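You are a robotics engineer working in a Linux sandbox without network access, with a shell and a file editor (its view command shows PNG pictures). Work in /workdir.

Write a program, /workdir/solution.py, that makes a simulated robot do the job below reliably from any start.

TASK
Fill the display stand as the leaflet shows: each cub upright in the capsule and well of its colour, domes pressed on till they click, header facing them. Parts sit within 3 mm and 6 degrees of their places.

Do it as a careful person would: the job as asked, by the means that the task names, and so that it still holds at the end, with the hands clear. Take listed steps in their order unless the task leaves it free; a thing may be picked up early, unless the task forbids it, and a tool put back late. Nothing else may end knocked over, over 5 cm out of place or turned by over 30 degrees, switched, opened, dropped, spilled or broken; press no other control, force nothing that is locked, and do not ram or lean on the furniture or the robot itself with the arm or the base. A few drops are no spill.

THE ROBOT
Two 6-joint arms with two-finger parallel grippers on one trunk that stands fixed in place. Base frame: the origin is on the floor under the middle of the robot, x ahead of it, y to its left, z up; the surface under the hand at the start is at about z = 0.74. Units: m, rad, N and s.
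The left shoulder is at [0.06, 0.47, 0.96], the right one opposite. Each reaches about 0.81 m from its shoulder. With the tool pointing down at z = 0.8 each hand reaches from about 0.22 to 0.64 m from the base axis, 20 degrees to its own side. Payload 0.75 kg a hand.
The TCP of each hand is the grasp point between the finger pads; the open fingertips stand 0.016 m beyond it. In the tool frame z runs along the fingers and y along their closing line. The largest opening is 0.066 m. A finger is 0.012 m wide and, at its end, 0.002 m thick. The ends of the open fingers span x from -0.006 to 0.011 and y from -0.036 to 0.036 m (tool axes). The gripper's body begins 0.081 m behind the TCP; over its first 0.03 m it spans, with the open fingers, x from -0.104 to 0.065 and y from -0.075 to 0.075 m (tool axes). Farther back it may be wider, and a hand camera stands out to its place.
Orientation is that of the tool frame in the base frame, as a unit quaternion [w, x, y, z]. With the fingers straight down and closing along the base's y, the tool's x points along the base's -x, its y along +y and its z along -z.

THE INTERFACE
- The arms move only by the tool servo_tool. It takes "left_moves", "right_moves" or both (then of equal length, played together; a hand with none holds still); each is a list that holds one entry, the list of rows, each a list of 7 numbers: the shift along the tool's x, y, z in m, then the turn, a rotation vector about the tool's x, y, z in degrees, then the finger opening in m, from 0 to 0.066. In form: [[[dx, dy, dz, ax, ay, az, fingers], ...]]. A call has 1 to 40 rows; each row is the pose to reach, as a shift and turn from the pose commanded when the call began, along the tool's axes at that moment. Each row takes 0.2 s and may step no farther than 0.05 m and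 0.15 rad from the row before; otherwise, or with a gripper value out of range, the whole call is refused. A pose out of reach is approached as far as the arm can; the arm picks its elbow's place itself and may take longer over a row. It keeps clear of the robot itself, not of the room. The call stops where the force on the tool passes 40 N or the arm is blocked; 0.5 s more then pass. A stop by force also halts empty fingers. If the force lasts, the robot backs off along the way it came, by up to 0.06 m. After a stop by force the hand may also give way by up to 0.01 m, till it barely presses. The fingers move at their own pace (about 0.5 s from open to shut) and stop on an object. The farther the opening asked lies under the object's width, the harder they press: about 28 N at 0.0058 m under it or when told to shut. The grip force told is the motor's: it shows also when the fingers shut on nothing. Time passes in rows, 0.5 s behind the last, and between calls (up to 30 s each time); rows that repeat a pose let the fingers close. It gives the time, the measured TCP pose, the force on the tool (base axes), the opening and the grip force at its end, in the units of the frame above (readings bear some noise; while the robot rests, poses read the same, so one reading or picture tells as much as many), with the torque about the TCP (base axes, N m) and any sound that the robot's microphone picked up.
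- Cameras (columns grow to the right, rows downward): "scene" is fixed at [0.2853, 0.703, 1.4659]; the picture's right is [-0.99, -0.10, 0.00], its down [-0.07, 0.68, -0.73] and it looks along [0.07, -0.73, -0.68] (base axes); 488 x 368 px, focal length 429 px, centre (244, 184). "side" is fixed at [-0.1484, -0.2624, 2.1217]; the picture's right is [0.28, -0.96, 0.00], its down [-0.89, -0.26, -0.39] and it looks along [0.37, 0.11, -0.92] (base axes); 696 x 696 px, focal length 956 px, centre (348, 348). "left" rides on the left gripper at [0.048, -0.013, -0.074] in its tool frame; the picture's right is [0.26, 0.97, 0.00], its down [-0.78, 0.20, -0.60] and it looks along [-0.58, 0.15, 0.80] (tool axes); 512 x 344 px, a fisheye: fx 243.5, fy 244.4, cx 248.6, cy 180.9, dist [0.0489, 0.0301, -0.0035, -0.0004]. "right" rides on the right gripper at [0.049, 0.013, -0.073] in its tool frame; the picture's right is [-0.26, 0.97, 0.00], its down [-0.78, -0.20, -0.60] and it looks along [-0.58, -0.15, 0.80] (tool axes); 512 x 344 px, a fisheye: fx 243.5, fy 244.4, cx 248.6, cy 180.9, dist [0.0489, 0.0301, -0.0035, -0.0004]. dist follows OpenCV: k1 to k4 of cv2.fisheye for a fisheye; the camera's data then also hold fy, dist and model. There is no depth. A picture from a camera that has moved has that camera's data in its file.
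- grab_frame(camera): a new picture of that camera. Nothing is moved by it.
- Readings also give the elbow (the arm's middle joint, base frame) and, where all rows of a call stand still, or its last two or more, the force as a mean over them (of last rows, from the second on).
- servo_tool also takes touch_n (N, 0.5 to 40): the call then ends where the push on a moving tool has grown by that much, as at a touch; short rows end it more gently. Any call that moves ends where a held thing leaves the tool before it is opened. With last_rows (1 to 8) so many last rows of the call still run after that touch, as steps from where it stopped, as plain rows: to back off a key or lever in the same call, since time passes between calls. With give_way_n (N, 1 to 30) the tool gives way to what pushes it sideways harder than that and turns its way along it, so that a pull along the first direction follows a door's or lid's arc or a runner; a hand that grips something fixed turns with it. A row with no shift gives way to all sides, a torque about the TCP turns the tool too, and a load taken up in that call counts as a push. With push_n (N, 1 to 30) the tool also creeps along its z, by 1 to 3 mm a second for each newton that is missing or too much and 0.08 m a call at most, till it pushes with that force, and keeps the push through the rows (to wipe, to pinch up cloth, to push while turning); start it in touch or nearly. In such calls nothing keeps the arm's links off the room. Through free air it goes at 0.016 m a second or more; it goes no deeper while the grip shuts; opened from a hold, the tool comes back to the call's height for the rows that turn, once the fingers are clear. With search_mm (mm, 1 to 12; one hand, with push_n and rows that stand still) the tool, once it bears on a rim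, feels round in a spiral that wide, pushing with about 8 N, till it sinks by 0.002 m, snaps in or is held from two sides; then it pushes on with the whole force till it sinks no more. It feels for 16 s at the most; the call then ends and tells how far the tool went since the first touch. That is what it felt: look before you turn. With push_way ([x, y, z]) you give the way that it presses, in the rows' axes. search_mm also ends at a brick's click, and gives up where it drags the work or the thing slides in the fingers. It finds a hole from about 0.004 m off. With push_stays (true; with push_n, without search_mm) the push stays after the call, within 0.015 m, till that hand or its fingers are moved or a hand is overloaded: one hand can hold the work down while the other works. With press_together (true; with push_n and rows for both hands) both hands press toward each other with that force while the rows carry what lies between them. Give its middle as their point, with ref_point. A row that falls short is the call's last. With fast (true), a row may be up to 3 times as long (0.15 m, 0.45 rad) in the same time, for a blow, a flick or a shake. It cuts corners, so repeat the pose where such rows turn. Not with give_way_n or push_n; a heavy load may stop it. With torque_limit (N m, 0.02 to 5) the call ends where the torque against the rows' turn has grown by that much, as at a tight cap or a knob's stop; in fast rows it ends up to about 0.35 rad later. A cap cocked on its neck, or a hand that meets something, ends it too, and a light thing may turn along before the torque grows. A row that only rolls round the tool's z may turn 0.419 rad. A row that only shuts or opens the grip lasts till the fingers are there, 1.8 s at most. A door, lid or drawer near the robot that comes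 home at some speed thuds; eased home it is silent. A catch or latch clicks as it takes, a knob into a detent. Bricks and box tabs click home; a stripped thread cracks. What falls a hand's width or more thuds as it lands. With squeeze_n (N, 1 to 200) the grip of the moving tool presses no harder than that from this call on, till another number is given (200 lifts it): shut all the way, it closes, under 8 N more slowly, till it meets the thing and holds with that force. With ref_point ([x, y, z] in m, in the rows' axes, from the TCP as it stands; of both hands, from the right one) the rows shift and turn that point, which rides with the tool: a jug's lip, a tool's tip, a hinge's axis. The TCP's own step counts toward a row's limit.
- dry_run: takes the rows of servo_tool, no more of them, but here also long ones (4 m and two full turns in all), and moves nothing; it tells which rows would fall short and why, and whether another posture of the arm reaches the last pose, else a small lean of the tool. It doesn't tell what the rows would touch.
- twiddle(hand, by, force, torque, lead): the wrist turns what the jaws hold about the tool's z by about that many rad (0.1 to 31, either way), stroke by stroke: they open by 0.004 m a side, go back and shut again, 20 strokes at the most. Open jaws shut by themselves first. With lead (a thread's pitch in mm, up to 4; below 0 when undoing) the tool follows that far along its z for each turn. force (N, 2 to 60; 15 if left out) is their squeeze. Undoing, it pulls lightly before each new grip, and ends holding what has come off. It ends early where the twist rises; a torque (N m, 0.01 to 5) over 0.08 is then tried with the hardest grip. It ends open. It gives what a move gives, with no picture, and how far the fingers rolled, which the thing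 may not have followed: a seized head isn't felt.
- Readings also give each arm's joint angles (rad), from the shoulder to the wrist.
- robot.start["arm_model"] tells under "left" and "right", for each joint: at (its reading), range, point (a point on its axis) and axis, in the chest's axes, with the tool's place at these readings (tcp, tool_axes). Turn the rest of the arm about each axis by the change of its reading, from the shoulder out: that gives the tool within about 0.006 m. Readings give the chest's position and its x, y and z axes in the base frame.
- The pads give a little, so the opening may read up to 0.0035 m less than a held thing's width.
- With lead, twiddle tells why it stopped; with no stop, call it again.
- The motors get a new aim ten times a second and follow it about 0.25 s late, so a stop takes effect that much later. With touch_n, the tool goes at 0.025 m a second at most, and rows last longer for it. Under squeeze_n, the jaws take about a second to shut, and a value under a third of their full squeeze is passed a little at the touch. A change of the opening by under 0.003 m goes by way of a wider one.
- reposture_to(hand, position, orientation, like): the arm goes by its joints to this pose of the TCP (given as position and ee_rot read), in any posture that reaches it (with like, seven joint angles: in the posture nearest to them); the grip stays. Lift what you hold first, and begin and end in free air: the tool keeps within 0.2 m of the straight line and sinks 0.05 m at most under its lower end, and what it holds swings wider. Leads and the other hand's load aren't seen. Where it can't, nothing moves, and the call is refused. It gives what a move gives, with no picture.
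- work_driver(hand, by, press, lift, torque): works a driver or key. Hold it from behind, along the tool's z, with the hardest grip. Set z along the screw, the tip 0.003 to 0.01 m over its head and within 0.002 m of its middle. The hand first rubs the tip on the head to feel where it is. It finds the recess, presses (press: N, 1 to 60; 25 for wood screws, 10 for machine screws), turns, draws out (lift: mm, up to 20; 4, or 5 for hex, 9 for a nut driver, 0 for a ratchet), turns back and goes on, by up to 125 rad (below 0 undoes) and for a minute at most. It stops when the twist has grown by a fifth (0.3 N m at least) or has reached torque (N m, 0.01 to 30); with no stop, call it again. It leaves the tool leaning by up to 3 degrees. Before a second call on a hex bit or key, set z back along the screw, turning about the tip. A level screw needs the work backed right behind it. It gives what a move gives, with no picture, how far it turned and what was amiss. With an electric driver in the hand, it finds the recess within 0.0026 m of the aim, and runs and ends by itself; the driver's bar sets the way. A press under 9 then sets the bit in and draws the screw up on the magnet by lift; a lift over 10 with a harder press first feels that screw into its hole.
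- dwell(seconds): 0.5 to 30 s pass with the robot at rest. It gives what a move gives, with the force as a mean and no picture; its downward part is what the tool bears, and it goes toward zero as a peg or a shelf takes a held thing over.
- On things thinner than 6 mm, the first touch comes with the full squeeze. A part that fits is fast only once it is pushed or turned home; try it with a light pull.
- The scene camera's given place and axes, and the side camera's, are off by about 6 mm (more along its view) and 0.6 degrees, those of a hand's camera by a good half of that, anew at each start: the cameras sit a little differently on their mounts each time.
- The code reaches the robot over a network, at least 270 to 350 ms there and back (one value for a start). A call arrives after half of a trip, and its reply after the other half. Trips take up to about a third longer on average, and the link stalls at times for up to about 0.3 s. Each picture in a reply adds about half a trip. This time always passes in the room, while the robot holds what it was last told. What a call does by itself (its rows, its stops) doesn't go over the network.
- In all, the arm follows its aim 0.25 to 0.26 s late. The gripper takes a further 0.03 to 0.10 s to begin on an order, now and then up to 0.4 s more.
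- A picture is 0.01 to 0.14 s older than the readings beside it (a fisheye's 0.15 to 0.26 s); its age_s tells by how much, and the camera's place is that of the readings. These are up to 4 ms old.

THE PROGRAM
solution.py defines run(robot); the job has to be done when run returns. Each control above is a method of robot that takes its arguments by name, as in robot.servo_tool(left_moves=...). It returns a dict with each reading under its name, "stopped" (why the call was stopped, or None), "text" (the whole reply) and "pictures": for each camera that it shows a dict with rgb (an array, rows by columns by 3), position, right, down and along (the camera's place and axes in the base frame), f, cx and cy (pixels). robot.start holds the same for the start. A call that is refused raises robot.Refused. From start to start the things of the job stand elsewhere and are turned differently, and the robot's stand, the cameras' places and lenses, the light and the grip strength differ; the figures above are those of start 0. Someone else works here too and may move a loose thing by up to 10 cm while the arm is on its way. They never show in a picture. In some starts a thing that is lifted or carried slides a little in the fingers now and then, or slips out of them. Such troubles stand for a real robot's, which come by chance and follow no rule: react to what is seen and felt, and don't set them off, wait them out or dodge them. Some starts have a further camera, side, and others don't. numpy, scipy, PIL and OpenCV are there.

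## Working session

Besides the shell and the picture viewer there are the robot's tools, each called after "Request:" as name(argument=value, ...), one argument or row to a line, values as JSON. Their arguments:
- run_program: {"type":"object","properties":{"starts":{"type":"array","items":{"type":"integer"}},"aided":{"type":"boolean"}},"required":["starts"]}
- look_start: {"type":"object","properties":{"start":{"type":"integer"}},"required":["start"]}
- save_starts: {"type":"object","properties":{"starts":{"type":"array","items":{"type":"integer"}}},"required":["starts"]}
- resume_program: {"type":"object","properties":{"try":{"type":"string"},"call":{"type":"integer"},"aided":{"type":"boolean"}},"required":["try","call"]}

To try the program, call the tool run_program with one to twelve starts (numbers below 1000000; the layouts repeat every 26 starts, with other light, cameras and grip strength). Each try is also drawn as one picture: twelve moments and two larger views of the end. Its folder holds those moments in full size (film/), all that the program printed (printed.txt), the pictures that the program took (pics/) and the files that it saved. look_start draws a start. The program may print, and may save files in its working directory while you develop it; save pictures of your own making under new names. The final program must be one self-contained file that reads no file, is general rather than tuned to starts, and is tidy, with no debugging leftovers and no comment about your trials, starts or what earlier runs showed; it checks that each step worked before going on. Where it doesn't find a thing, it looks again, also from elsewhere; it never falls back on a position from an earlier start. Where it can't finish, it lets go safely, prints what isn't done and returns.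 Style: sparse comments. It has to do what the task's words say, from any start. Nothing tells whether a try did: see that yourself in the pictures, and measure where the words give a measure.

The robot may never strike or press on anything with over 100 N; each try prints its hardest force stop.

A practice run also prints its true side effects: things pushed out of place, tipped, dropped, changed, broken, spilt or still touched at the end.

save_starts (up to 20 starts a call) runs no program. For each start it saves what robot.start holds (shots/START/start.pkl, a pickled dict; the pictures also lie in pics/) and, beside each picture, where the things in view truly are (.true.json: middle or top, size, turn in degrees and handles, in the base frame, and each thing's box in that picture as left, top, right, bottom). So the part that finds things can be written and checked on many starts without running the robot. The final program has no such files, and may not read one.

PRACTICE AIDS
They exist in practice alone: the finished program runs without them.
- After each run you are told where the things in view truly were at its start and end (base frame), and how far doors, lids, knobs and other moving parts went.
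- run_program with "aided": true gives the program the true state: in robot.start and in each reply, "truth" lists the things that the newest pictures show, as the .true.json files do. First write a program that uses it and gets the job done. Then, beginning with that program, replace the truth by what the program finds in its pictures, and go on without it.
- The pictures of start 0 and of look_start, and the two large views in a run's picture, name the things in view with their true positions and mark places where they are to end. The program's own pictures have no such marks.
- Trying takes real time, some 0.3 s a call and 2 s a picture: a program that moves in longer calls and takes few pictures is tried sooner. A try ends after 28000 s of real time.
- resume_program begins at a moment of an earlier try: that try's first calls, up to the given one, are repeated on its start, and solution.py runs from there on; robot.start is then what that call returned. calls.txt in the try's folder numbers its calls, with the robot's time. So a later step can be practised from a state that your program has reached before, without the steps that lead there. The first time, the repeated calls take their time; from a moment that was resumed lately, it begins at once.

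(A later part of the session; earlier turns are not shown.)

```bash
cd /workdir && cat src/f_find.py src/g_plan.py
```

```text
# ---------------------------------------------------------------- finding things

CELL, MARGIN = 0.003, 90
CELLS = np.stack(np.meshgrid(np.arange(0.14, 0.9, CELL), np.arange(-0.66, 0.72, CELL), indexing="ij"), -1)


def spot(image, z, inner, outer, contrast, x=0):
    """Tests that an image laid out at height z is stronger at an inner point than at an outer one, all in mm."""
    return [(image, z, contrast, inner * way + (x, 0), outer * way + (x, 0)) for way in around(12)[:, :2]]


def border(image, z, half, inner, outer, contrast):
    """The same tests along a rectangle's sides, at two distances outside it."""
    tests = []
    for axis, side in itertools.product((0, 1), (-1, 1)):
        out, along = side * np.eye(2)[axis], np.eye(2)[1 - axis]
        for s in np.linspace(-1, 1, 6) * (half[1 - axis] - 24):
            tests.append((image, z, contrast, *(s * along + (half[axis] + d) * out for d in (inner, outer))))
    return tests


def strip(image, z, half, inner, outer, contrast):
    """The same tests across a line along x, and past its ends."""
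    return ([(image, z, contrast, (x, inner), (x, outer)) for x in np.linspace(8 - half, half - 8, 12)]
            + [(image, z, contrast, (s * (half - d), inner), (s * (half + d), inner)) for s in (-1, 1) for d in (6, 12, 20)])


def patterns(thing):
    """The ways in which a thing shows from above: tests, the turns to try them at, its pose among them, and a weight."""
    colour = thing.colour
    tests, turns = {
        "stand": (border("green", 10, (110, 44), -12, 12, 0.8), range(0, 180, 4)),
        "insert": ([test for k, name in enumerate(COLOURS) for test in spot(name, 8, 3, 42, 0.25, 68 * (k - 1))]
                   + border("light", 14, (102, 27), -6, 12, 0.15), range(0, 360, 5)),
        "cup": (spot(colour, 16, 18, 33, 0.7), [0]),
        "cub": (spot(colour, 24, 6, 21, 0.7) + spot("purple", 34, 0, 15, 0.5), [0]),
        "dome": (spot("glass", 16, 16, 33, 0.06), [0]),
        "cup tray": (border("dark", 6, (100, 135), -18, 12, 0.25) + border("light", 14, (100, 135), -5, -15, 0.15)
                     + border("dark", 6, (100, 135), 0, 12, 0.15), range(0, 180, 2)),
        "cub tray": (border("light", 4, (95, 55), -24, -9, 0.25) + border("light", 8, (95, 55), 12, 0, 0.15),
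                     range(0, 180, 3)),
        "card": (strip("green", 28, 100, 0, -21, 0.7) + strip("yellow", 100, 100, 0, 24, 0.5)
                 + strip("dark", 16, 60, -12, -39, 0.3), range(-180, 1, 2)),
        "leaflet": (strip("light", 2, 210, -87, -102, 0.06) + strip("glass", 2, 210, -87, -105, -0.05), range(-130, -49)),
    }[thing.kind]
    ways = [(tests, turns, pose(0.006 * UP * (thing.kind == "card")), 1)]
    if thing.kind == "cub":
        ways.append((spot(colour, 14, 4, 24, 0.7) + spot("purple", 16, 0, 15, 0.5, 12), range(0, 360, 30),
                     pose((-HEAD[2], 0, 0.011), ry(90 * DEG)), 0.75))
    return ways


class Chart:
    """The table from above, as the mean of several pictures laid out at a given height."""

    def __init__(self, views):
        self.views = views
        self.level, self.layout = functools.lru_cache(None)(self.level), functools.lru_cache(2)(self.layout)

    def layout(self, z):
        points, laid = np.dstack([CELLS, np.full(CELLS.shape[:2], TABLE + z / 1000)]), []
        for view in self.views:
            uv, far = view.project(points), norm(points - view.pose[:3, 3], axis=-1)
            laid.append((uv.astype(np.float32), (view.clear(uv) * (0.3 / np.maximum(far, 0.3)) ** 4).astype(np.float32)))
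        return laid

    def level(self, name, z):
        total, weights = 0, 1e-9
        for view, (uv, weight) in zip(self.views, self.layout(z)):
            image = np.minimum(4 * view.image(name), 1) if name in HUES else view.image(name)
            total, weights = total + weight * sample(image, uv), weights + weight
        usual = np.median((total / weights)[weights > 0.02])
        level = cv2.GaussianBlur((total + 0.005 * usual) / (weights + 0.005), (0, 0), 0.7)
        return np.pad(level.astype(np.float32), MARGIN, "edge")

    def scores(self, tests, yaw):
        total = 0
        for name, z, contrast, *points in tests:
            inner, outer = (self.level(name, z)[i:, j:][:CELLS.shape[0], :CELLS.shape[1]] for i, j in
                            MARGIN + np.round(points @ rz(-yaw)[:2, :2] / 1000 / CELL).astype(int))
            total += np.clip((inner - outer) / contrast, -1, 1)
        return total / len(tests)

    def match(self, thing, allowed):
        """The score and pose of a thing's best match in the allowed cells."""
        found = []
        for tests, turns, T, weight in patterns(thing):
            scores = np.array([self.scores(tests, yaw * DEG) for yaw in turns])
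            best = np.where(allowed, cv2.GaussianBlur(scores.max(0), (0, 0), 1), -1)
            i, j = np.unravel_index(best.argmax(), best.shape)
            found.append((weight * best[i, j], flat(*CELLS[i, j], turns[scores[:, i, j].argmax()] * DEG) @ T))
        return max(found, key=lambda item: item[0])


def in_view(view, thing):
    """The share of a thing that lies in a picture, clear of the fingers."""
    return view.clear(view.project(apply(thing.T, thing.underside()))).mean()


def sight(view, shape, T, span=0.036, reaches=(7, 5, 3, 2)):
    """Fits a large shape to a picture whose own place is in doubt."""
    T = search(view, shape, turned(T, np.array([-110, 0, 110]) * span), span)[0]
    return fit([view], shape, T, prior((50, 50, 20), (6, 6, 12)), reaches)


def calibrate(arms, views, landmarks):
    """Sets the joint offsets so that the landmarks lie still on the table in all pictures."""
    def residuals(x, scale):
        for arm, offset in zip(arms, x[:12].reshape(2, 6)):
            arm.offset = offset
        for thing, T, move in zip(landmarks, first, x[12:].reshape(-1, 3)):
            thing.T = T @ flat(*move, 0)
        return np.concatenate([softened(misses(view.lens, inv(view.pose) @ thing.T, t), scale) / np.sqrt(len(t[0]) / 10)
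                               for view, thing, t in sightings] + [x[:12] / 0.03, x[12:]])

    for span, reaches in ((0.036, (7, 5, 3, 2)), (0.009, (3, 2))):
        sightings, first = [], [thing.T for thing in landmarks]
        for view, thing in itertools.product(views, landmarks):
            if in_view(view, thing) > 0.5:
                _, share, (traced,) = sight(view, thing.edges, thing.T, span, reaches)
                if share > 0.5 and len(traced[0]) > 80:
                    sightings.append((view, thing, traced))
        x = np.r_[arms[0].offset, arms[1].offset, np.zeros(3 * len(landmarks))]
        for scale in (30, 1):
            x = x + solve(lambda d: residuals(x + d, scale), len(x), 30)
        residuals(x, 1)
    return sightings


# ---------------------------------------------------------------- planning

TRUNK = np.array([(0, 0, 0, 0.175, 0.7, 0, 0, 0.87), (0, 0, 0, 0.16, 0.7, 0, 0, 0.92),
                  (0.06, 0.47, 0, 0, 0, 0.1, 0, 1.0), (0.06, -0.47, 0, 0, 0, 0.1, 0, 1.0)])
HOVER = 0.045
# The direction, in tool axes, in which a hand camera has the clearest view.
AIM = np.array([-0.35, 0, 0.94])
RELAY_COST, HOPELESS = 3.0, 30.0
BODY = 0.001 * np.array(
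    [(x, y, -81) for x in (-28, 0, 28) for y in range(-75, 76, 25)]
    + [(x, y, -78) for x in (47, 65) for y in (-33, -11, 11, 33)]
    + [(x, y, z) for x, z in ((-55, -90), (-80, -87), (-104, -90), (-104, -130)) for y in (-36, -12, 12, 36)]
    + [(45 * x, 45 * y, z) for x, y, _ in around(8) for z in (-140, -200, -240)])
# Where a part is pinched: height, how far the fingertips reach below that, its width, and the opening for it.
PINCH = {"insert": (0.0105, 0.003, 0.054, OPEN), "cup": (0.0165, 0.0045, 0.049, 0.064),
         "cub": (HEAD[2], 0.003, 0.022, 0.04), "dome": (0.0045, 0.0025, 0.05, 0.064),
         "card": (0.101, 0.006, 0.003, 0.03)}


def fingers(opening):
    s = np.array([0, 0.06, 0.14, 0.25, 0.4, 0.6, 0.8, 1])[:, None, None]
    points = np.r_[((1 - s) * FINGER[0, :4] + s * FINGER[0, 4:]).reshape(-1, 3), FINGER[1, :6]]
    return np.r_[finger_points(points, opening, -1), finger_points(points, opening, 1)]


def in_blocks(points, blocks):
    """Each point in the frame of each block: along, across and height."""
    dx, dy = points[..., 0, None] - blocks[:, 0], points[..., 1, None] - blocks[:, 1]
    cos, sin = np.cos(blocks[:, 2]), np.sin(blocks[:, 2])
    return cos * dx + sin * dy, cos * dy - sin * dx, points[..., -1, None]


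def room_beside(points, blocks):
    """How far each point lies outside each block, seen from above."""
    x, y, _ = in_blocks(points, blocks)
    x, y = np.abs(x) - blocks[:, 3], np.abs(y) - blocks[:, 4]
    return np.hypot(np.maximum(x, 0), np.maximum(y, 0)) + np.minimum(np.maximum(x, y), 0) - blocks[:, 5]


def crowding(hands, points, blocks, scale=0.003):
    """Grows as points of the hand come near blocks or the table. Points far from the fingertips need more room."""
    margin = 0.08 * np.maximum(FINGER[0, 0, 2] - points[:, 2], 0)[:, None]
    points = apply(hands, points)
    near = norm(blocks[:, :2] - hands[..., :2, 3].reshape(-1, 1, 2), axis=-1).min(0)
    blocks = blocks[near < 0.24 + norm(blocks[:, 3:6], axis=1)]
    z = points[..., 2:]
    room = np.concatenate([np.maximum(room_beside(points, blocks) - margin, 3 * (z - margin - blocks[:, 7])),
                           3 * (z - margin - TABLE) + 0.004], -1).min(-2)
    return 5 * (np.exp(-np.maximum(room, -0.03) / scale) + 20 * np.maximum(-room, 0) / scale).sum(-1)


def straining(arm, hands):
    """Grows as joints near their limits, and near poses at which the arm has fallen short."""
    slack = arm.slack(hands)
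    cost = np.where(slack < -0.09, HOPELESS * (1 - slack), 2 * np.exp(-slack / 0.08))
    for T in arm.failed:
        cost = cost + 8 * np.exp(-(((hands - T) * (3, 3, 3, 18)) ** 2).sum((-1, -2)))
    return cost


def hidden(points, eye, blocks):
    """Which points lie behind or inside blocks."""
    facing = np.arctan2(eye[1] - blocks[:, 1], eye[0] - blocks[:, 0])
    blocks = np.c_[blocks[:, :2], np.where(blocks[:, 5] > 0, facing, blocks[:, 2]), blocks[:, 3:]]
    half = blocks[:, 3:5] + blocks[:, 5:6] * (0.8, 1)
    low, high = np.c_[-half, blocks[:, 6]], np.c_[half, blocks[:, 7]]
    start, end = (np.stack(np.broadcast_arrays(*in_blocks(p, blocks)), -1) for p in (points, eye[None]))
    a, b = (low - start) / (end - start + 1e-12), (high - start) / (end - start + 1e-12)
    enter, leave = np.minimum(a, b).max(-1), np.maximum(a, b).min(-1)
    return ((enter < leave) & (leave > 0.01) & (enter < 1)).any(-1)


@functools.lru_cache(None)
def holds(kind):
    """Hand poses in a part's frame, by way of holding and heading, and how awkward each is.
    A small part is best held so that the camera looks straight down on it."""
    height, depth = PINCH[kind][:2]
    long = kind in ("insert", "card")
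    headings = np.arange(0, 360, 180 if long else 10) * DEG
    leans = np.arange(-45, 76 if kind == "card" else 61, 5 if long else 7.5) * DEG
    places = {"insert": (0, -0.015, 0.015), "card": np.arange(-0.09, 0.091, 0.015)}.get(kind, (0,))
    skews = (0, -5, 5, -10, 10, -15, 15, -20, 20) if kind == "card" else (0,)
    best_lean, give = {"cub": (24, 30), "dome": (15, 40), "cup": (10, 45)}.get(kind, (0, 45))
    hands, awkward = [], []
    for lean, x, skew in itertools.product(leans, places, skews):
        side = np.sin(lean)
        pad = np.array([0.0034 + 0.003 * side, 0, 0.0164 - (depth - 0.0049 * abs(side) + 0.003 * side ** 2) / np.cos(lean)])
        pad[2] = max(pad[2], 0.006)
        rot = rx(skew * DEG) @ pointing(headings, lean)
        hands.append(pose((x, 0, height) - rot @ pad, rot))
        awkward.append(((lean / DEG - best_lean) / give) ** 2 + (x / (0.07 if kind == "card" else 0.015)) ** 2 + (skew / 5) ** 2)
    across = 0.4 * np.sin(2 * headings) ** 2 + 0.2 * np.sin(headings) ** 2
    return np.array(hands), np.array(awkward)[:, None] + across * (kind == "cub")


def arm_blocks(arm):
    """Columns round an arm's hand and forearm."""
    T, q = arm.tcp, arm.motor
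    wrist, elbow = T[:3, 3] - HAND * T[:3, 2], arm.shoulder + UPPER_ARM * (rz(q[0]) @ ry(q[1] + ELBOW_BEND))[:, 2]
    spots = [(apply(T, (-0.02, 0, -0.09)), 0.09)] + [(wrist + s * (elbow - wrist), 0.05) for s in (0, 0.3, 0.6)]
    return np.array([(x, y, 0, 0, 0, radius, z - radius, z + radius) for (x, y, z), radius in spots])


class Leg:
    """One pick and place by one arm. With a taker, the place is in the air and the other arm takes the part that way."""

    def __init__(self, cost, arm, hold, goal, taker=None):
        self.cost, self.arm, self.hold, self.goal, self.taker = cost, arm, hold, goal, taker


class Planner:
    def __init__(self, arms, things):
        self.arms, self.things = arms, things

    def blocks(self, thing=None, T=None):
        """Everything but a thing and, if it stands at T, the capsule that it is part of."""
        others = [other for other in self.things if other.T is not None and other is not thing]
        if T is not None and thing.kind in CLOUDS:
            others = [other for other in others
                      if other.kind not in CLOUDS or norm((other.middle() - thing.middle(T))[:2]) > 0.02]
        return np.concatenate([TRUNK] + [other.blocks() for other in others])

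    def efforts(self, thing, T, hands, blocks=None):
        """For each arm, the cost of standing and hovering at hand poses with a thing at T."""
        costs = np.array([np.maximum(straining(arm, hands), straining(arm, shifted(hands, 1.2 * HOVER * UP)))
                          for arm in self.arms])
        costs += (hands[..., 2, 1] / 0.15) ** 2 * (thing.kind != "card") + 30 * np.maximum(hands[..., 2, 2] + 0.25, 0)
        worth = costs.min(0) < HOPELESS
        if blocks is not None and worth.any():
            costs[:, worth] += (crowding(hands[worth], fingers(PINCH[thing.kind][3]), blocks)
                                + crowding(hands[worth], BODY, np.r_[blocks, thing.blocks(T)]))
        return costs

    def ends(self, thing, T, blocks=None):
        return self.efforts(thing, T, T @ holds(thing.kind)[0], blocks)

    def best_leg(self, thing, pick, place, goal):
        hands, awkward = holds(thing.kind)
        free = thing.kind in ROUND
        total = pick + awkward + (place.min(-1, keepdims=True) if free else place)
        arm, way, heading = np.unravel_index(total.argmin(), total.shape)
        if free:
            goal = goal @ hands[way, place[arm, way].argmin()] @ inv(hands[way, heading])
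        return Leg(total.min(), self.arms[arm], hands[way, heading], goal)

    def free_spots(self, thing):
        """Bare places on the table, with what each costs."""
        spots = flat(0, 0)[None].repeat(27 * 61, 0)
        spots[:, :2, 3] = np.mgrid[0.25:0.515:0.01, -0.3:0.305:0.01].reshape(2, -1).T
        blocks = np.concatenate([self.blocks(thing)] + [other.footprint() for other in self.things
                                                        if other.kind.endswith("tray") and other.T is not None])
        room = room_beside(spots[:, :3, 3], blocks).min(1)
        chosen = []
        for k in np.argsort(-room):
            if room[k] > min(thing.reach, 0.027) + 0.02 and all(norm(spots[k] - spots[j]) > 0.035 for j in chosen):
                chosen.append(k)
        return spots[chosen], blocks

    def handover(self, thing, pick, place, k):
        """The best way for arm k to pick the card up and hand it to the other one."""
        hands, awkward = holds(thing.kind)
        hands, ends = hands.reshape(-1, 4, 4), []
        spots = np.array([flat(x, y, yaw * DEG, 0.83) for x in (0.3, 0.36, 0.42) for y in (-0.08, 0, 0.08)
                          for yaw in range(0, 360, 15)])
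        cloud = np.r_[fingers(PINCH[thing.kind][3])[::2], BODY]
        for arm, costs in ((self.arms[k], pick[k]), (self.arms[1 - k], place[1 - k])):
            costs, chosen = (costs + awkward).ravel(), []
            for i in np.argsort(costs)[:600]:
                if len(chosen) < 50 and all(norm(apart(hands[i], hands[j]) * (8, 8, 8, 1, 1, 1)) > 0.2 for j in chosen):
                    chosen.append(i)
            in_air = straining(arm, spots[:, None] @ hands[chosen]) + straining(arm, spots[:, None] @ hands[chosen] @ pose(-0.05 * UP))
            ends.append((hands[chosen], costs[chosen] + in_air / 2, apply(hands[chosen], cloud)))
        (gives, giving, giver), (takes, taking, taker) = ends
        room = np.array([[cdist(a, b).min() for b in taker] for a in giver])
        total = giving[:, :, None] + taking[:, None] + 20 * np.exp(-(room - 0.02) / 0.012)
        total += crowding(spots, thing.underside(), self.blocks(thing), 0.012)[:, None, None]
        spot, i, j = np.unravel_index(total.argmin(), total.shape)
        return Leg(total.min() + RELAY_COST, self.arms[k], gives[i], spots[spot], takes[j])

    def next_leg(self, thing, goal):
        """The move that takes a thing to its goal or, where that is easier, to a spot from which it can get there."""
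        blocks = self.blocks(thing)
        pick, place = (self.ends(thing, T, self.blocks(thing, T)) for T in (thing.T, goal))
        best = self.best_leg(thing, pick, place, goal)
        if best.cost < RELAY_COST + pick.min() + place.min():
            return best
        if thing.kind == "card":
            return min(best, *(self.handover(thing, pick, place, k) for k in (0, 1)), key=lambda leg: leg.cost)
        spots, taken = self.free_spots(thing)

        def by_way_of(spot, blocks=None):
            there = self.ends(thing, spot, blocks)
            leg = self.best_leg(thing, pick, there, spot)
            leg.cost += RELAY_COST + self.best_leg(thing, there, place, goal).cost
            leg.cost += norm(spot[:3, 3] - thing.T[:3, 3]) + crowding(spot, thing.underside() + 0.004 * UP, taken, 0.004)
            return leg

        yaws = [0] if thing.kind in ROUND else np.arange(0, 360, 20) * DEG
        rough = sorted((by_way_of(spot @ flat(0, 0, yaw, 0)) for spot in spots for yaw in yaws), key=lambda leg: leg.cost)
        return min([best] + [by_way_of(leg.goal, blocks) for leg in rough[:12] + rough[12:120:9]], key=lambda leg: leg.cost)

    def spot_for(self, arm):
        """A free place on the table for the thing as it is held."""
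        thing = arm.held
        spots, taken = self.free_spots(thing)
        goals = np.concatenate([turned(spot, range(0, 360, 20)) for spot in spots[:25]])
        hands = goals @ inv(thing.in_hand)
        cost = self.efforts(thing, goals[0], hands)[self.arms.index(arm)]
        cost += crowding(hands, self.outline(arm), taken) + norm(hands[:, :3, 3] - arm.tcp[:3, 3], axis=1)
        return goals[cost.argmin()]

    def vantage(self, arm, point, distance, dislike):
        """A pose from which the hand's camera looks at a point. dislike prices the directions of view."""
        leans, headings = np.meshgrid(np.arange(-20, 56, 7.5) * DEG, np.arange(0, 360, 10) * DEG)
        rot = pointing(headings.ravel(), leans.ravel())
        aims = rot @ AIM
        hands = pose(point - distance * aims - rot @ arm.mount[:3, 3], rot)
        cost = straining(arm, hands) + dislike(aims) + (arm.ik(hands)[:, 5] / 2.5) ** 2
        cost += crowding(hands, self.outline(arm), self.obstacles(arm), 0.012)
        return hands[cost.argmin()], cost.min()

    def obstacles(self, arm):
        return np.r_[self.blocks(arm.held), arm_blocks(self.arms[arm is self.arms[0]])]

    def outline(self, arm, opening=0):
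        """Points on the hand and on what it holds."""
        points = np.r_[fingers(max(opening, arm.gap)), BODY]
        return np.r_[points, apply(arm.held.in_hand, arm.held.underside())] if arm.held else points

    def route(self, arm, goal, opening):
        """Poses that lead to a goal by the lowest path that keeps well clear of everything."""
        points, blocks = self.outline(arm, opening), self.obstacles(arm)
        ends, paths = np.array([arm.polar(arm.tcp), arm.polar(goal)]), []
        for rise, back, lean in itertools.product((0, 0.02, 0.04, 0.07, 0.1, 0.14, 0.19), (0, 0.05, 0.12), (1, 0.2)):
            over = ends.copy()
            over[:, 2] = np.maximum(ends[:, 2], ends[:, 2].min() + rise)
            over[:, 0] = np.minimum(over[:, 0], np.sqrt(0.575 ** 2 - (over[:, 2] + HAND * np.cos(over[:, 4])
                                                                      - arm.shoulder[2]) ** 2))
            over[:, 0] = np.where(over[:, 2] > ends[:, 2], over[:, 0], ends[:, 0])
            inner = np.c_[np.minimum(over[:, 0], over[:, 0].max() - back), over[:, 1:4], lean * over[:, 4:]]
            stations = [ends[0], over[0], inner[0], inner[1], over[1], ends[1]]
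            poses = arm.sweep(stations, 0.02)
            cost = crowding(poses, points, blocks, 0.012).mean() + 0.3 * straining(arm, poses).mean()
            paths.append((cost + 4 * rise + 3 * back - 0.5 * lean, stations))
        return arm.sweep(min(paths, key=lambda path: path[0])[1])
```

```bash
cd /workdir && cat src/h_scene.py src/i_job.py
```

```text
# ---------------------------------------------------------------- what is where

LEAST_SCORE = {"stand": 0.45, "insert": 0.65, "card": 0.62, "cup tray": 0.5, "cub tray": 0.55, "leaflet": 0.55,
               "cup": 0.7, "cub": 0.4, "dome": 0.8}
# The share of a thing's edges that fit when its pose is beyond doubt, and below which it isn't there.
SURE = {"stand": 0.6, "insert": 0.6, "cup": 0.6, "cub": 0.68, "dome": 0.5, "card": 0.5}
LEAST_SHARE = {"stand": 0.35, "insert": 0.4, "cup": 0.35, "cub": 0.5, "dome": 0.33, "card": 0.35}
RESTING, ASKEW = prior((10, 10, 3), (0.7, 0.7, 9)), prior((10, 10, 5), (12, 12, 12))
# Heights of the seats over the insert's underside.
SEAT = {"cup": 0.006, "cub": 0.010, "dome": 0.0245}


class Scene:
    def __init__(self):
        self.stand, self.insert, self.card, self.holder = map(Thing, ("stand", "insert", "card", "holder"))
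        self.cups, self.cubs, self.domes = ([Thing(kind, colour) for colour in COLOURS] for kind in SEAT)
        self.trays, self.leaflet = [Thing("cup tray"), Thing("cub tray")], Thing("leaflet")
        self.parts = [self.insert, *self.cups, *self.cubs, *self.domes, self.card]
        self.things = [self.stand, *self.parts, self.holder, *self.trays, self.leaflet]
        self.stand.mounted = True

    def place_of(self, thing):
        """Where a part belongs, in the stand's frame."""
        if thing is self.card:
            return pose((0, 0.036, 0.008))
        recess = pose((0, -0.0112, 0.008))
        return recess if thing is self.insert else shifted(recess, well(thing.colour) + SEAT[thing.kind] * UP)

    def floor(self, point):
        """The height of the table or tray under a point."""
        inside = [room_beside(point, tray.footprint()) < 0 for tray in self.trays if tray.T is not None]
        return TABLE + 0.004 * np.any(inside)

    def free_cells(self, thing):
        """The cells that no other thing takes up and where this one has not been looked for in vain."""
        free = (CELLS[..., 0] > 0.55) if thing is self.leaflet else (CELLS[..., 0] > 0.17)
        for other in self.things:
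            if other.T is not None and other is not thing and other not in (*self.trays, self.holder):
                room = 0.11 if thing is self.leaflet else 0.012
                free = free & (room_beside(CELLS, other.footprint())[..., 0] > room * (not thing.kind.endswith("tray")))
        for point in thing.absent:
            free = free & (norm(CELLS - point[:2], axis=-1) > 0.025)
        return free

    def find(self, chart, things, near=None):
        """Places things on the chart, the clearest of each kind first. Those that don't show are left without a pose."""
        allowed = True if near is None else norm(CELLS - near[:2], axis=-1) < 0.18
        for kind in LEAST_SCORE:
            wanted = [thing for thing in things if thing.kind == kind]
            for thing in wanted:
                thing.T = None
            while wanted:
                matches = [(*chart.match(thing, allowed & self.free_cells(thing)), thing) for thing in wanted]
                score, T, thing = max(matches, key=lambda match: match[0])
                wanted.remove(thing)
                if score > LEAST_SCORE[kind]:
                    thing.T = shifted(T, (self.floor(T[:3, 3]) - TABLE) * (kind in CLOUDS) * UP)
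        if self.stand in things and self.stand.T is not None:
            views = sorted(chart.views, key=lambda view: norm(view.pose[:3, 3] - self.stand.T[:3, 3]))
            views = [view for view in views if in_view(view, self.stand) > 0.7][:5]
            self.stand.T = max(turned(self.stand.T, (0, 180)),
                               key=lambda T: sum(sight(view, stand_edges, T)[1] for view in views))
        if self.card in things and self.card.T is not None:
            self.holder.T = shifted(self.card.T, -0.006 * UP)

    def measure(self, things, views, weights, poses=None, span=0.0):
        """Fits things, as one body, to pictures, beginning at the likeliest of some poses of the first.
        Returns that thing's pose and the share of the edges that fit."""
        T = things[0].T
        solid = [thing for thing in self.things if thing.T is not None and thing.kind != "dome"]
        blocks = [np.concatenate([other.blocks() for other in solid if other is not thing] + [TRUNK]) for thing in things]

        def shape(eye):
            edges = []
            for thing, others in zip(things, blocks):
                relative = inv(T) @ thing.T
                for edge in thing.edges(apply(inv(relative), eye)):
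                    edges.append(edge.only(~hidden(apply(thing.T, edge.points), apply(T, eye), others)).moved(relative))
            return joined(edges)

        poses, fits = [T] if poses is None else poses, []
        for start in (search(views[0], shape, poses, span) if span else poses)[:1 + min(len(poses) // 6, 5)]:
            no_spin = np.r_[0, 0, 0, start[:3, 2]] * 500 * (things[0].kind in ROUND)
            fits.append(fit(views, shape, start, np.vstack([weights, no_spin]))[:2])
        return max(fits, key=lambda result: result[1])

    def guesses(self, thing, known):
        """Ever wider guesses at how a loose thing lies: poses, and how firmly to keep to them."""
        floor = self.floor(thing.middle()) + 0.006 * (thing is self.card)
        turns = [0] if known or thing.kind in ROUND else range(0, 360, 15) if thing.kind == "cub" else range(-6, 7, 3)
        if tilt_of(thing.T) < 3 * DEG:
            yield turned(thing.resting(rz(yaw_of(thing.T)), floor), turns), RESTING
        yield turned(thing.T, [0] if thing.kind in ROUND else (-6, 0, 6)), ASKEW
        if thing.kind in CLOUDS and not known:
            spins = range(0, 360, 45) if thing.kind == "cub" else [0]
            tilts = (0, 85) if thing.kind == "cub" else (0, 25, 60, 95, 135, 180)
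            yield [thing.resting(rz(yaw * DEG) @ ry(tilt * DEG) @ rz(spin * DEG), floor) for tilt in tilts
                   for yaw in range(0, 360, 20) for spin in (spins if tilt else [0])], ASKEW

    def see_loose(self, thing, view, known=False):
        """Measures a thing near where it is thought, or known, to be. False if it isn't there."""
        best = (None, LEAST_SHARE[thing.kind] - 0.05)
        for poses, weights in self.guesses(thing, known):
            T, share = self.measure([thing], [view], weights, poses, 0.006 if known else 0.018)
            best = (T, share) if share > best[1] + 0.05 else best
            if share > SURE[thing.kind]:
                break
        if best[0] is not None:
            thing.T = best[0]
        return best[0] is not None

    def move_display(self, T):
        change = T @ inv(self.stand.T)
        for thing in self.things:
            if thing.mounted:
                thing.T = change @ thing.T

    def see_display(self, view, doubt, thing=None):
        """Measures the stand and what is mounted on it, lastly the cup that a thing goes into.
        doubt is how many mm off it may be. False if it isn't there."""
        members = [member for member in (self.stand, self.insert, *self.cups) if member.mounted]
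        level = flat(*self.stand.T[:2, 3], yaw_of(self.stand.T), self.stand.T[2, 3])
        T, share = self.measure(members, [view], prior((doubt, doubt, min(doubt, 5)), (1, 1, doubt / 2)),
                                turned(level, np.array([-1, 0, 1]) * doubt / 8), 0.0012 * doubt)
        if share < LEAST_SHARE["stand"]:
            return False
        self.move_display(T)
        if thing and thing.kind in ("cub", "dome"):
            cup = self.cups[COLOURS.index(thing.colour)]
            T, share = self.measure([cup], [view], prior((0.7, 0.7, 0.4), (0.1, 0.1, 0.1)))
            if share > LEAST_SHARE["cup"]:
                self.move_display(shifted(self.stand.T, T[:3, 3] - cup.T[:3, 3]))
        return True

    def see_held(self, arm, view):
        """Measures how a thing sits between the fingers, where it may have slid. False if it can't be made out."""
        thing, hand = arm.held, arm.tcp
        firm = thing.kind not in CLOUDS
        weights = prior((3, 1.5, 2), (0.7, 3, 0.7) if firm else (1, 1.5, 1) if thing.kind == "dome" else (3, 4, 3), hand[:3, :3])
        T, share = self.measure([thing], [view], weights)
        if share < SURE[thing.kind]:
            pad = pose((0.003, 0, 0.013))
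            slid = [hand @ pad @ pose((0, 0, z), ry(angle * DEG)) @ inv(pad) @ thing.in_hand
                    for z in (0, 0.004) for angle in ((-8, -4, 0, 4, 8) if firm else range(-30, 31, 10))]
            T, share = max((T, share), self.measure([thing], [view], weights / 1.5, slid, 0.0075),
                           key=lambda result: result[1] + 0.1 * (result[0] is T))
        if share > LEAST_SHARE[thing.kind]:
            thing.T, thing.in_hand = T, inv(hand) @ T
        return share > LEAST_SHARE[thing.kind]


# ---------------------------------------------------------------- the job

# Hand poses for looking over the table, mirrored for the right arm: x, y, z, heading and lean in degrees.
SURVEY = [(0.26, 0.50, 1.03, 0, 0), (0.40, 0.48, 1.05, 10, 5), (0.54, 0.40, 1.07, -20, 20), (0.46, 0.30, 1.04, -95, 10),
          (0.44, 0.10, 1.07, -15, 20), (0.36, 0.12, 1.04, -130, 0), (0.24, 0.08, 1.0, 0, 0), (0.28, 0.22, 1.0, -60, 20),
          (0.30, 0.10, 1.02, 45, 0)]
# The least and the most that the fingers read when they hold a part.
GAPS = {"insert": (0.048, 0.057), "cup": (0.04, 0.052), "cub": (0.014, 0.029), "dome": (0.042, 0.053), "card": (-1, 0.006)}
# How far a mounted part may be measured from its place: mm sideways and in height, degrees of tilt and of turn.
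ALLOWED = {"insert": (1.8, 2.5, 1.5, 1.2), "cup": (2, 2.5, 4, 360), "cub": (2.5, 3.5, 5, 5), "dome": (3.5, 6, 6, 360),
           "card": (2.5, 3, 4, 1.5)}
# The height over its seat at which a part is lined up.
LINE_UP = {"insert": 0.009, "cup": 0.012, "cub": 0.006, "dome": 0.009}


class Job:
    def __init__(self, robot):
        self.robot, self.scene = robot, Scene()
        self.arms = [Arm(robot, side) for side in ("left", "right")]
        self.planner = Planner(self.arms, self.scene.things)
        for arm in self.arms:
            view = View(robot.start["pictures"][arm.side], arm)
            find_mount(arm, [view])
            arm.white = view.white

    def look(self, arm):
        view = View(self.robot.grab_frame(camera=arm.side)["pictures"][arm.side], arm, arm.white)
        if arm.held:
            arm.held.T = arm.tcp @ arm.held.in_hand
        return view

    def other(self, arm):
        return self.arms[arm is self.arms[0]]

    def check_grip(self, arm):
        thing = arm.held
        if thing and not GAPS[thing.kind][0] < arm.gap < GAPS[thing.kind][1]:
            raise Trouble(f"the {thing} is not in the {arm.side} hand")

    def travel(self, arm, goal, opening=None):
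        for _ in range(3):
            arrived = arm.follow(self.planner.route(arm, goal, opening or 0), opening)
            if not arrived:
                arm.grip(None)
            self.check_grip(arm)
            if arrived or norm(arm.miss(goal)[0]) < 0.01:
                return
            arm.nudge(0.02 * UP)
        arm.failed.append(goal)
        raise Trouble(f"the {arm.side} arm was stopped on its way")

    def rise(self, arm, height=HOVER):
        start = arm.tcp
        arm.steer(shifted(start, 0.014 * UP))
        arm.steer(shifted(start, height * UP), turning=True)
        self.check_grip(arm)

    def park(self, arm):
        goal = pose((0.26, 0.5 * arm.sign, 1.03), pointing(0.0))
        if norm(arm.tcp[:3, 3] - goal[:3, 3]) > 0.06:
            self.travel(arm, goal)

    def survey(self, variation=0):
        """Pictures of the whole table; each variation takes them from other places."""
        views = []
        for arm in self.arms:
            self.park(arm)
        for arm in self.arms:
            for (x, y, z, heading, lean), change in zip(SURVEY, NOISE[9 * variation:] * (variation > 0)):
                self.travel(arm, pose((x + 0.015 * change[0], (y + 0.04 * change[1]) * arm.sign, z),
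                                      pointing((heading + 20 * change[2]) * arm.sign * DEG, lean * DEG)))
                views.append(self.look(arm))
            self.park(arm)
        return views

    def explore(self):
        scene, views = self.scene, []
        for variation in range(3):
            views += self.survey(variation)
            scene.find(Chart(views), [scene.stand, scene.insert])
            calibrate(self.arms, views, [thing for thing in (scene.stand, scene.insert) if thing.T is not None])
            scene.find(Chart(views), [thing for thing in scene.things if thing.T is None])
            if all(thing.T is not None for thing in (scene.stand, *scene.parts)):
                return
        if scene.stand.T is None:
            raise Trouble("the stand was not found")

    def look_around(self, point, arms):
        """Pictures of a place from three sides."""
        arm = min(arms, key=lambda arm: norm(arm.shoulder - point))
        self.park(self.other(arm))
        views, seen_along = [], [-UP]
        for _ in range(3):
            hand, _ = self.planner.vantage(arm, point, 0.3, lambda aims: sum(
                3 * np.exp(-(norm(aims - aim, axis=1) / 0.4) ** 2) for aim in seen_along[1:]) + 3 * (1 + aims[:, 2]))
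            self.travel(arm, hand, None if arm.held else OPEN)
            views.append(self.look(arm))
            seen_along.append(hand[:3, :3] @ (-0.35, 0, 0.94))
        return views

    def search_for(self, thing):
        """Looks for a thing round its last place, then all over the table."""
        scene = self.scene
        if thing.T is not None:
            point = np.r_[thing.middle()[:2], TABLE]
            scene.find(Chart(self.look_around(point, self.arms)), [thing], point)
        for variation in range(2):
            if thing.T is None:
                scene.find(Chart(self.survey(variation)), [part for part in scene.parts if not part.mounted])
        if thing.T is None:
            thing.absent = []
            raise Trouble(f"the {thing} was not found")

    def find_display(self, arm):
        scene = self.scene
        point, mounted = scene.stand.T[:3, 3], scene.insert.mounted
        chart, probe = Chart(self.look_around(point, [arm])), Thing("insert" if mounted else "stand")
        T = chart.match(probe, norm(CELLS - point[:2], axis=-1) < 0.18)[1]
        poses = [T @ pose((0, 0.0112, 0))] if mounted else turned(T, (0, 180))
        scene.move_display(max(poses, key=lambda T: sum(sight(view, stand_edges, T)[1] for view in chart.views)))
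        if not any([scene.see_display(view, 20) for view in chart.views]):
            raise Trouble("the stand was not found")

    def goal_of(self, thing):
        return self.scene.stand.T @ self.scene.place_of(thing)

    def approach(self, thing):
        """Plans a leg and hovers over the thing until the picture bears the plan out."""
        missed = 0
        for _ in range(7):
            if thing.T is None:
                self.search_for(thing)
            leg = self.planner.next_leg(thing, self.goal_of(thing))
            arm, planned = leg.arm, thing.T
            self.park(self.other(arm))
            self.travel(arm, shifted(planned @ leg.hold, HOVER * UP), PINCH[thing.kind][3])
            if not self.scene.see_loose(thing, self.look(arm)):
                thing.absent += [thing.middle()] * (missed > 0)
                missed += 1
                self.search_for(thing)
            elif norm(apart(thing.T, planned) * (1, 1, 1, 0.1, 0.1, 0.1)) < 0.018:
                return leg
        raise Trouble(f"the {thing} could not be made out")

    def pick(self, thing, leg):
        arm, scene = leg.arm, self.scene
        arm.steer(shifted(thing.T @ leg.hold, 0.014 * UP), turning=True)
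        if not scene.see_loose(thing, self.look(arm), True):
            raise Trouble(f"the {thing} went out of sight")
        arm.steer(thing.T @ leg.hold)
        arm.settle(thing.T @ leg.hold, 0.001, 2)
        arm.grip(0)
        thing.in_hand, thing.mounted, thing.absent, arm.held = inv(arm.tcp) @ thing.T, False, [], thing
        self.check_grip(arm)
        self.rise(arm)
        scene.see_held(arm, self.look(arm))

    def release(self, arm):
        thing = arm.held
        thing.T, arm.held = arm.tcp @ thing.in_hand, None
        arm.grip(arm.gap + 0.008)
        self.rise(arm)

    def set_down(self, arm, goal):
        """Puts the held thing on the table."""
        self.travel(arm, shifted(goal @ inv(arm.held.in_hand), HOVER * UP))
        self.scene.see_held(arm, self.look(arm))
        for height in (0.01, -0.001):
            arm.steer(shifted(goal @ inv(arm.held.in_hand), height * UP), turning=height > 0)
        self.check_grip(arm)
        self.release(arm)

    def put_in(self, arm, goal):
        """Lines the held part up over its seat by sight and lowers it."""
        thing, scene = arm.held, self.scene
        place = inv(scene.stand.T) @ goal

        def hand(height):
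            return shifted(scene.stand.T @ place @ inv(thing.in_hand), height * UP)

        def check(doubt=2.5):
            self.check_grip(arm)
            view = self.look(arm)
            scene.see_held(arm, view)
            return scene.see_display(view, doubt, thing)

        for attempt in range(3):
            self.travel(arm, hand(0.1 if thing is scene.insert else HOVER))
            if check(12):
                break
            if attempt == 2:
                raise Trouble("the stand could not be made out")
            self.find_display(arm)
        height, turn_limit = LINE_UP[thing.kind], (0.8 if thing.kind == "insert" else 2) * DEG
        if norm(arm.miss(hand(HOVER))[0][:2]) > 0.006 or thing.kind in ("insert", "cub"):
            arm.steer(hand(height + 0.022), turning=True)
            check(4)
        for _ in range(5):
            arm.steer(hand(height), turning=norm(arm.miss(hand(height))[1]) > turn_limit)
            check()
            shift, rotation = arm.miss(hand(height))
            if norm(shift[:2]) < 0.0008 and norm(rotation) < turn_limit:
                break
        clicks = arm.clicks
        arm.steer(hand(-0.002))
        self.check_grip(arm)
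        if thing.kind == "dome":
            for _ in range(6):
                if arm.clicks == clicks:
                    arm.bear_down(4)
            thing.clicked |= arm.clicks > clicks
        self.release(arm)
        thing.T = scene.stand.T @ place

    def in_place(self, thing, arm):
        """Looks whether a part that was just let go sits in its place."""
        scene, view, place = self.scene, self.look(arm), inv(self.scene.stand.T) @ thing.T
        scene.see_display(view, 3, thing)
        goal = thing.T = scene.stand.T @ place
        thing.mounted = True
        T, share = scene.measure([thing], [view], prior((3, 3, 2), np.full(3, 0.5 if thing.clicked else 8)), [goal], 0.003)
        error = untwist(inv(goal) @ T)
        error = np.array([norm(error[:2] + np.cross(error[3:], UP)[:2] * thing.height / 2) * 1000, abs(error[2]) * 1000,
                          norm(error[3:5]) / DEG, abs(error[5]) / DEG])
        note("placed", thing, error.round(1), round(share, 2))
        thing.mounted = share > LEAST_SHARE[thing.kind] and (error < ALLOWED[thing.kind]).all()
        thing.mounted |= thing.clicked and share < SURE["dome"]
        if not thing.mounted:
            thing.T = T
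        return thing.mounted

    def recover(self):
        """After trouble, sets down what a hand still holds and lifts the hands clear."""
        for arm in self.arms:
            thing = arm.held
            if thing and GAPS[thing.kind][0] < arm.gap < GAPS[thing.kind][1]:
                self.rise(arm, 0.02)
                self.set_down(arm, self.planner.spot_for(arm))
            elif thing:
                thing.T, arm.held = arm.tcp @ thing.in_hand, None
                self.rise(arm)
                self.search_for(thing)

    def mount(self, thing):
        """Brings a part to its place, by way of the table where need be, and tries again after trouble."""
        for _ in range(8):
            try:
                self.recover()
                leg = self.approach(thing)
                direct = norm(leg.goal[:3, 3] - self.goal_of(thing)[:3, 3]) < 1e-6
                self.pick(thing, leg)
                if not direct:
                    self.set_down(leg.arm, leg.goal)
                    continue
                self.put_in(leg.arm, leg.goal)
                if self.in_place(thing, leg.arm):
                    return
                print(f"the {thing} does not sit right")
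            except Trouble as trouble:
                print(trouble)
        raise Trouble(f"the {thing} could not be put in place")

    def assemble(self):
        for thing in self.scene.parts[:-1]:
            self.mount(thing)


def work(robot):
    job = Job(robot)
    job.explore()
    job.assemble()
    for arm in job.arms:
        job.park(arm)
```

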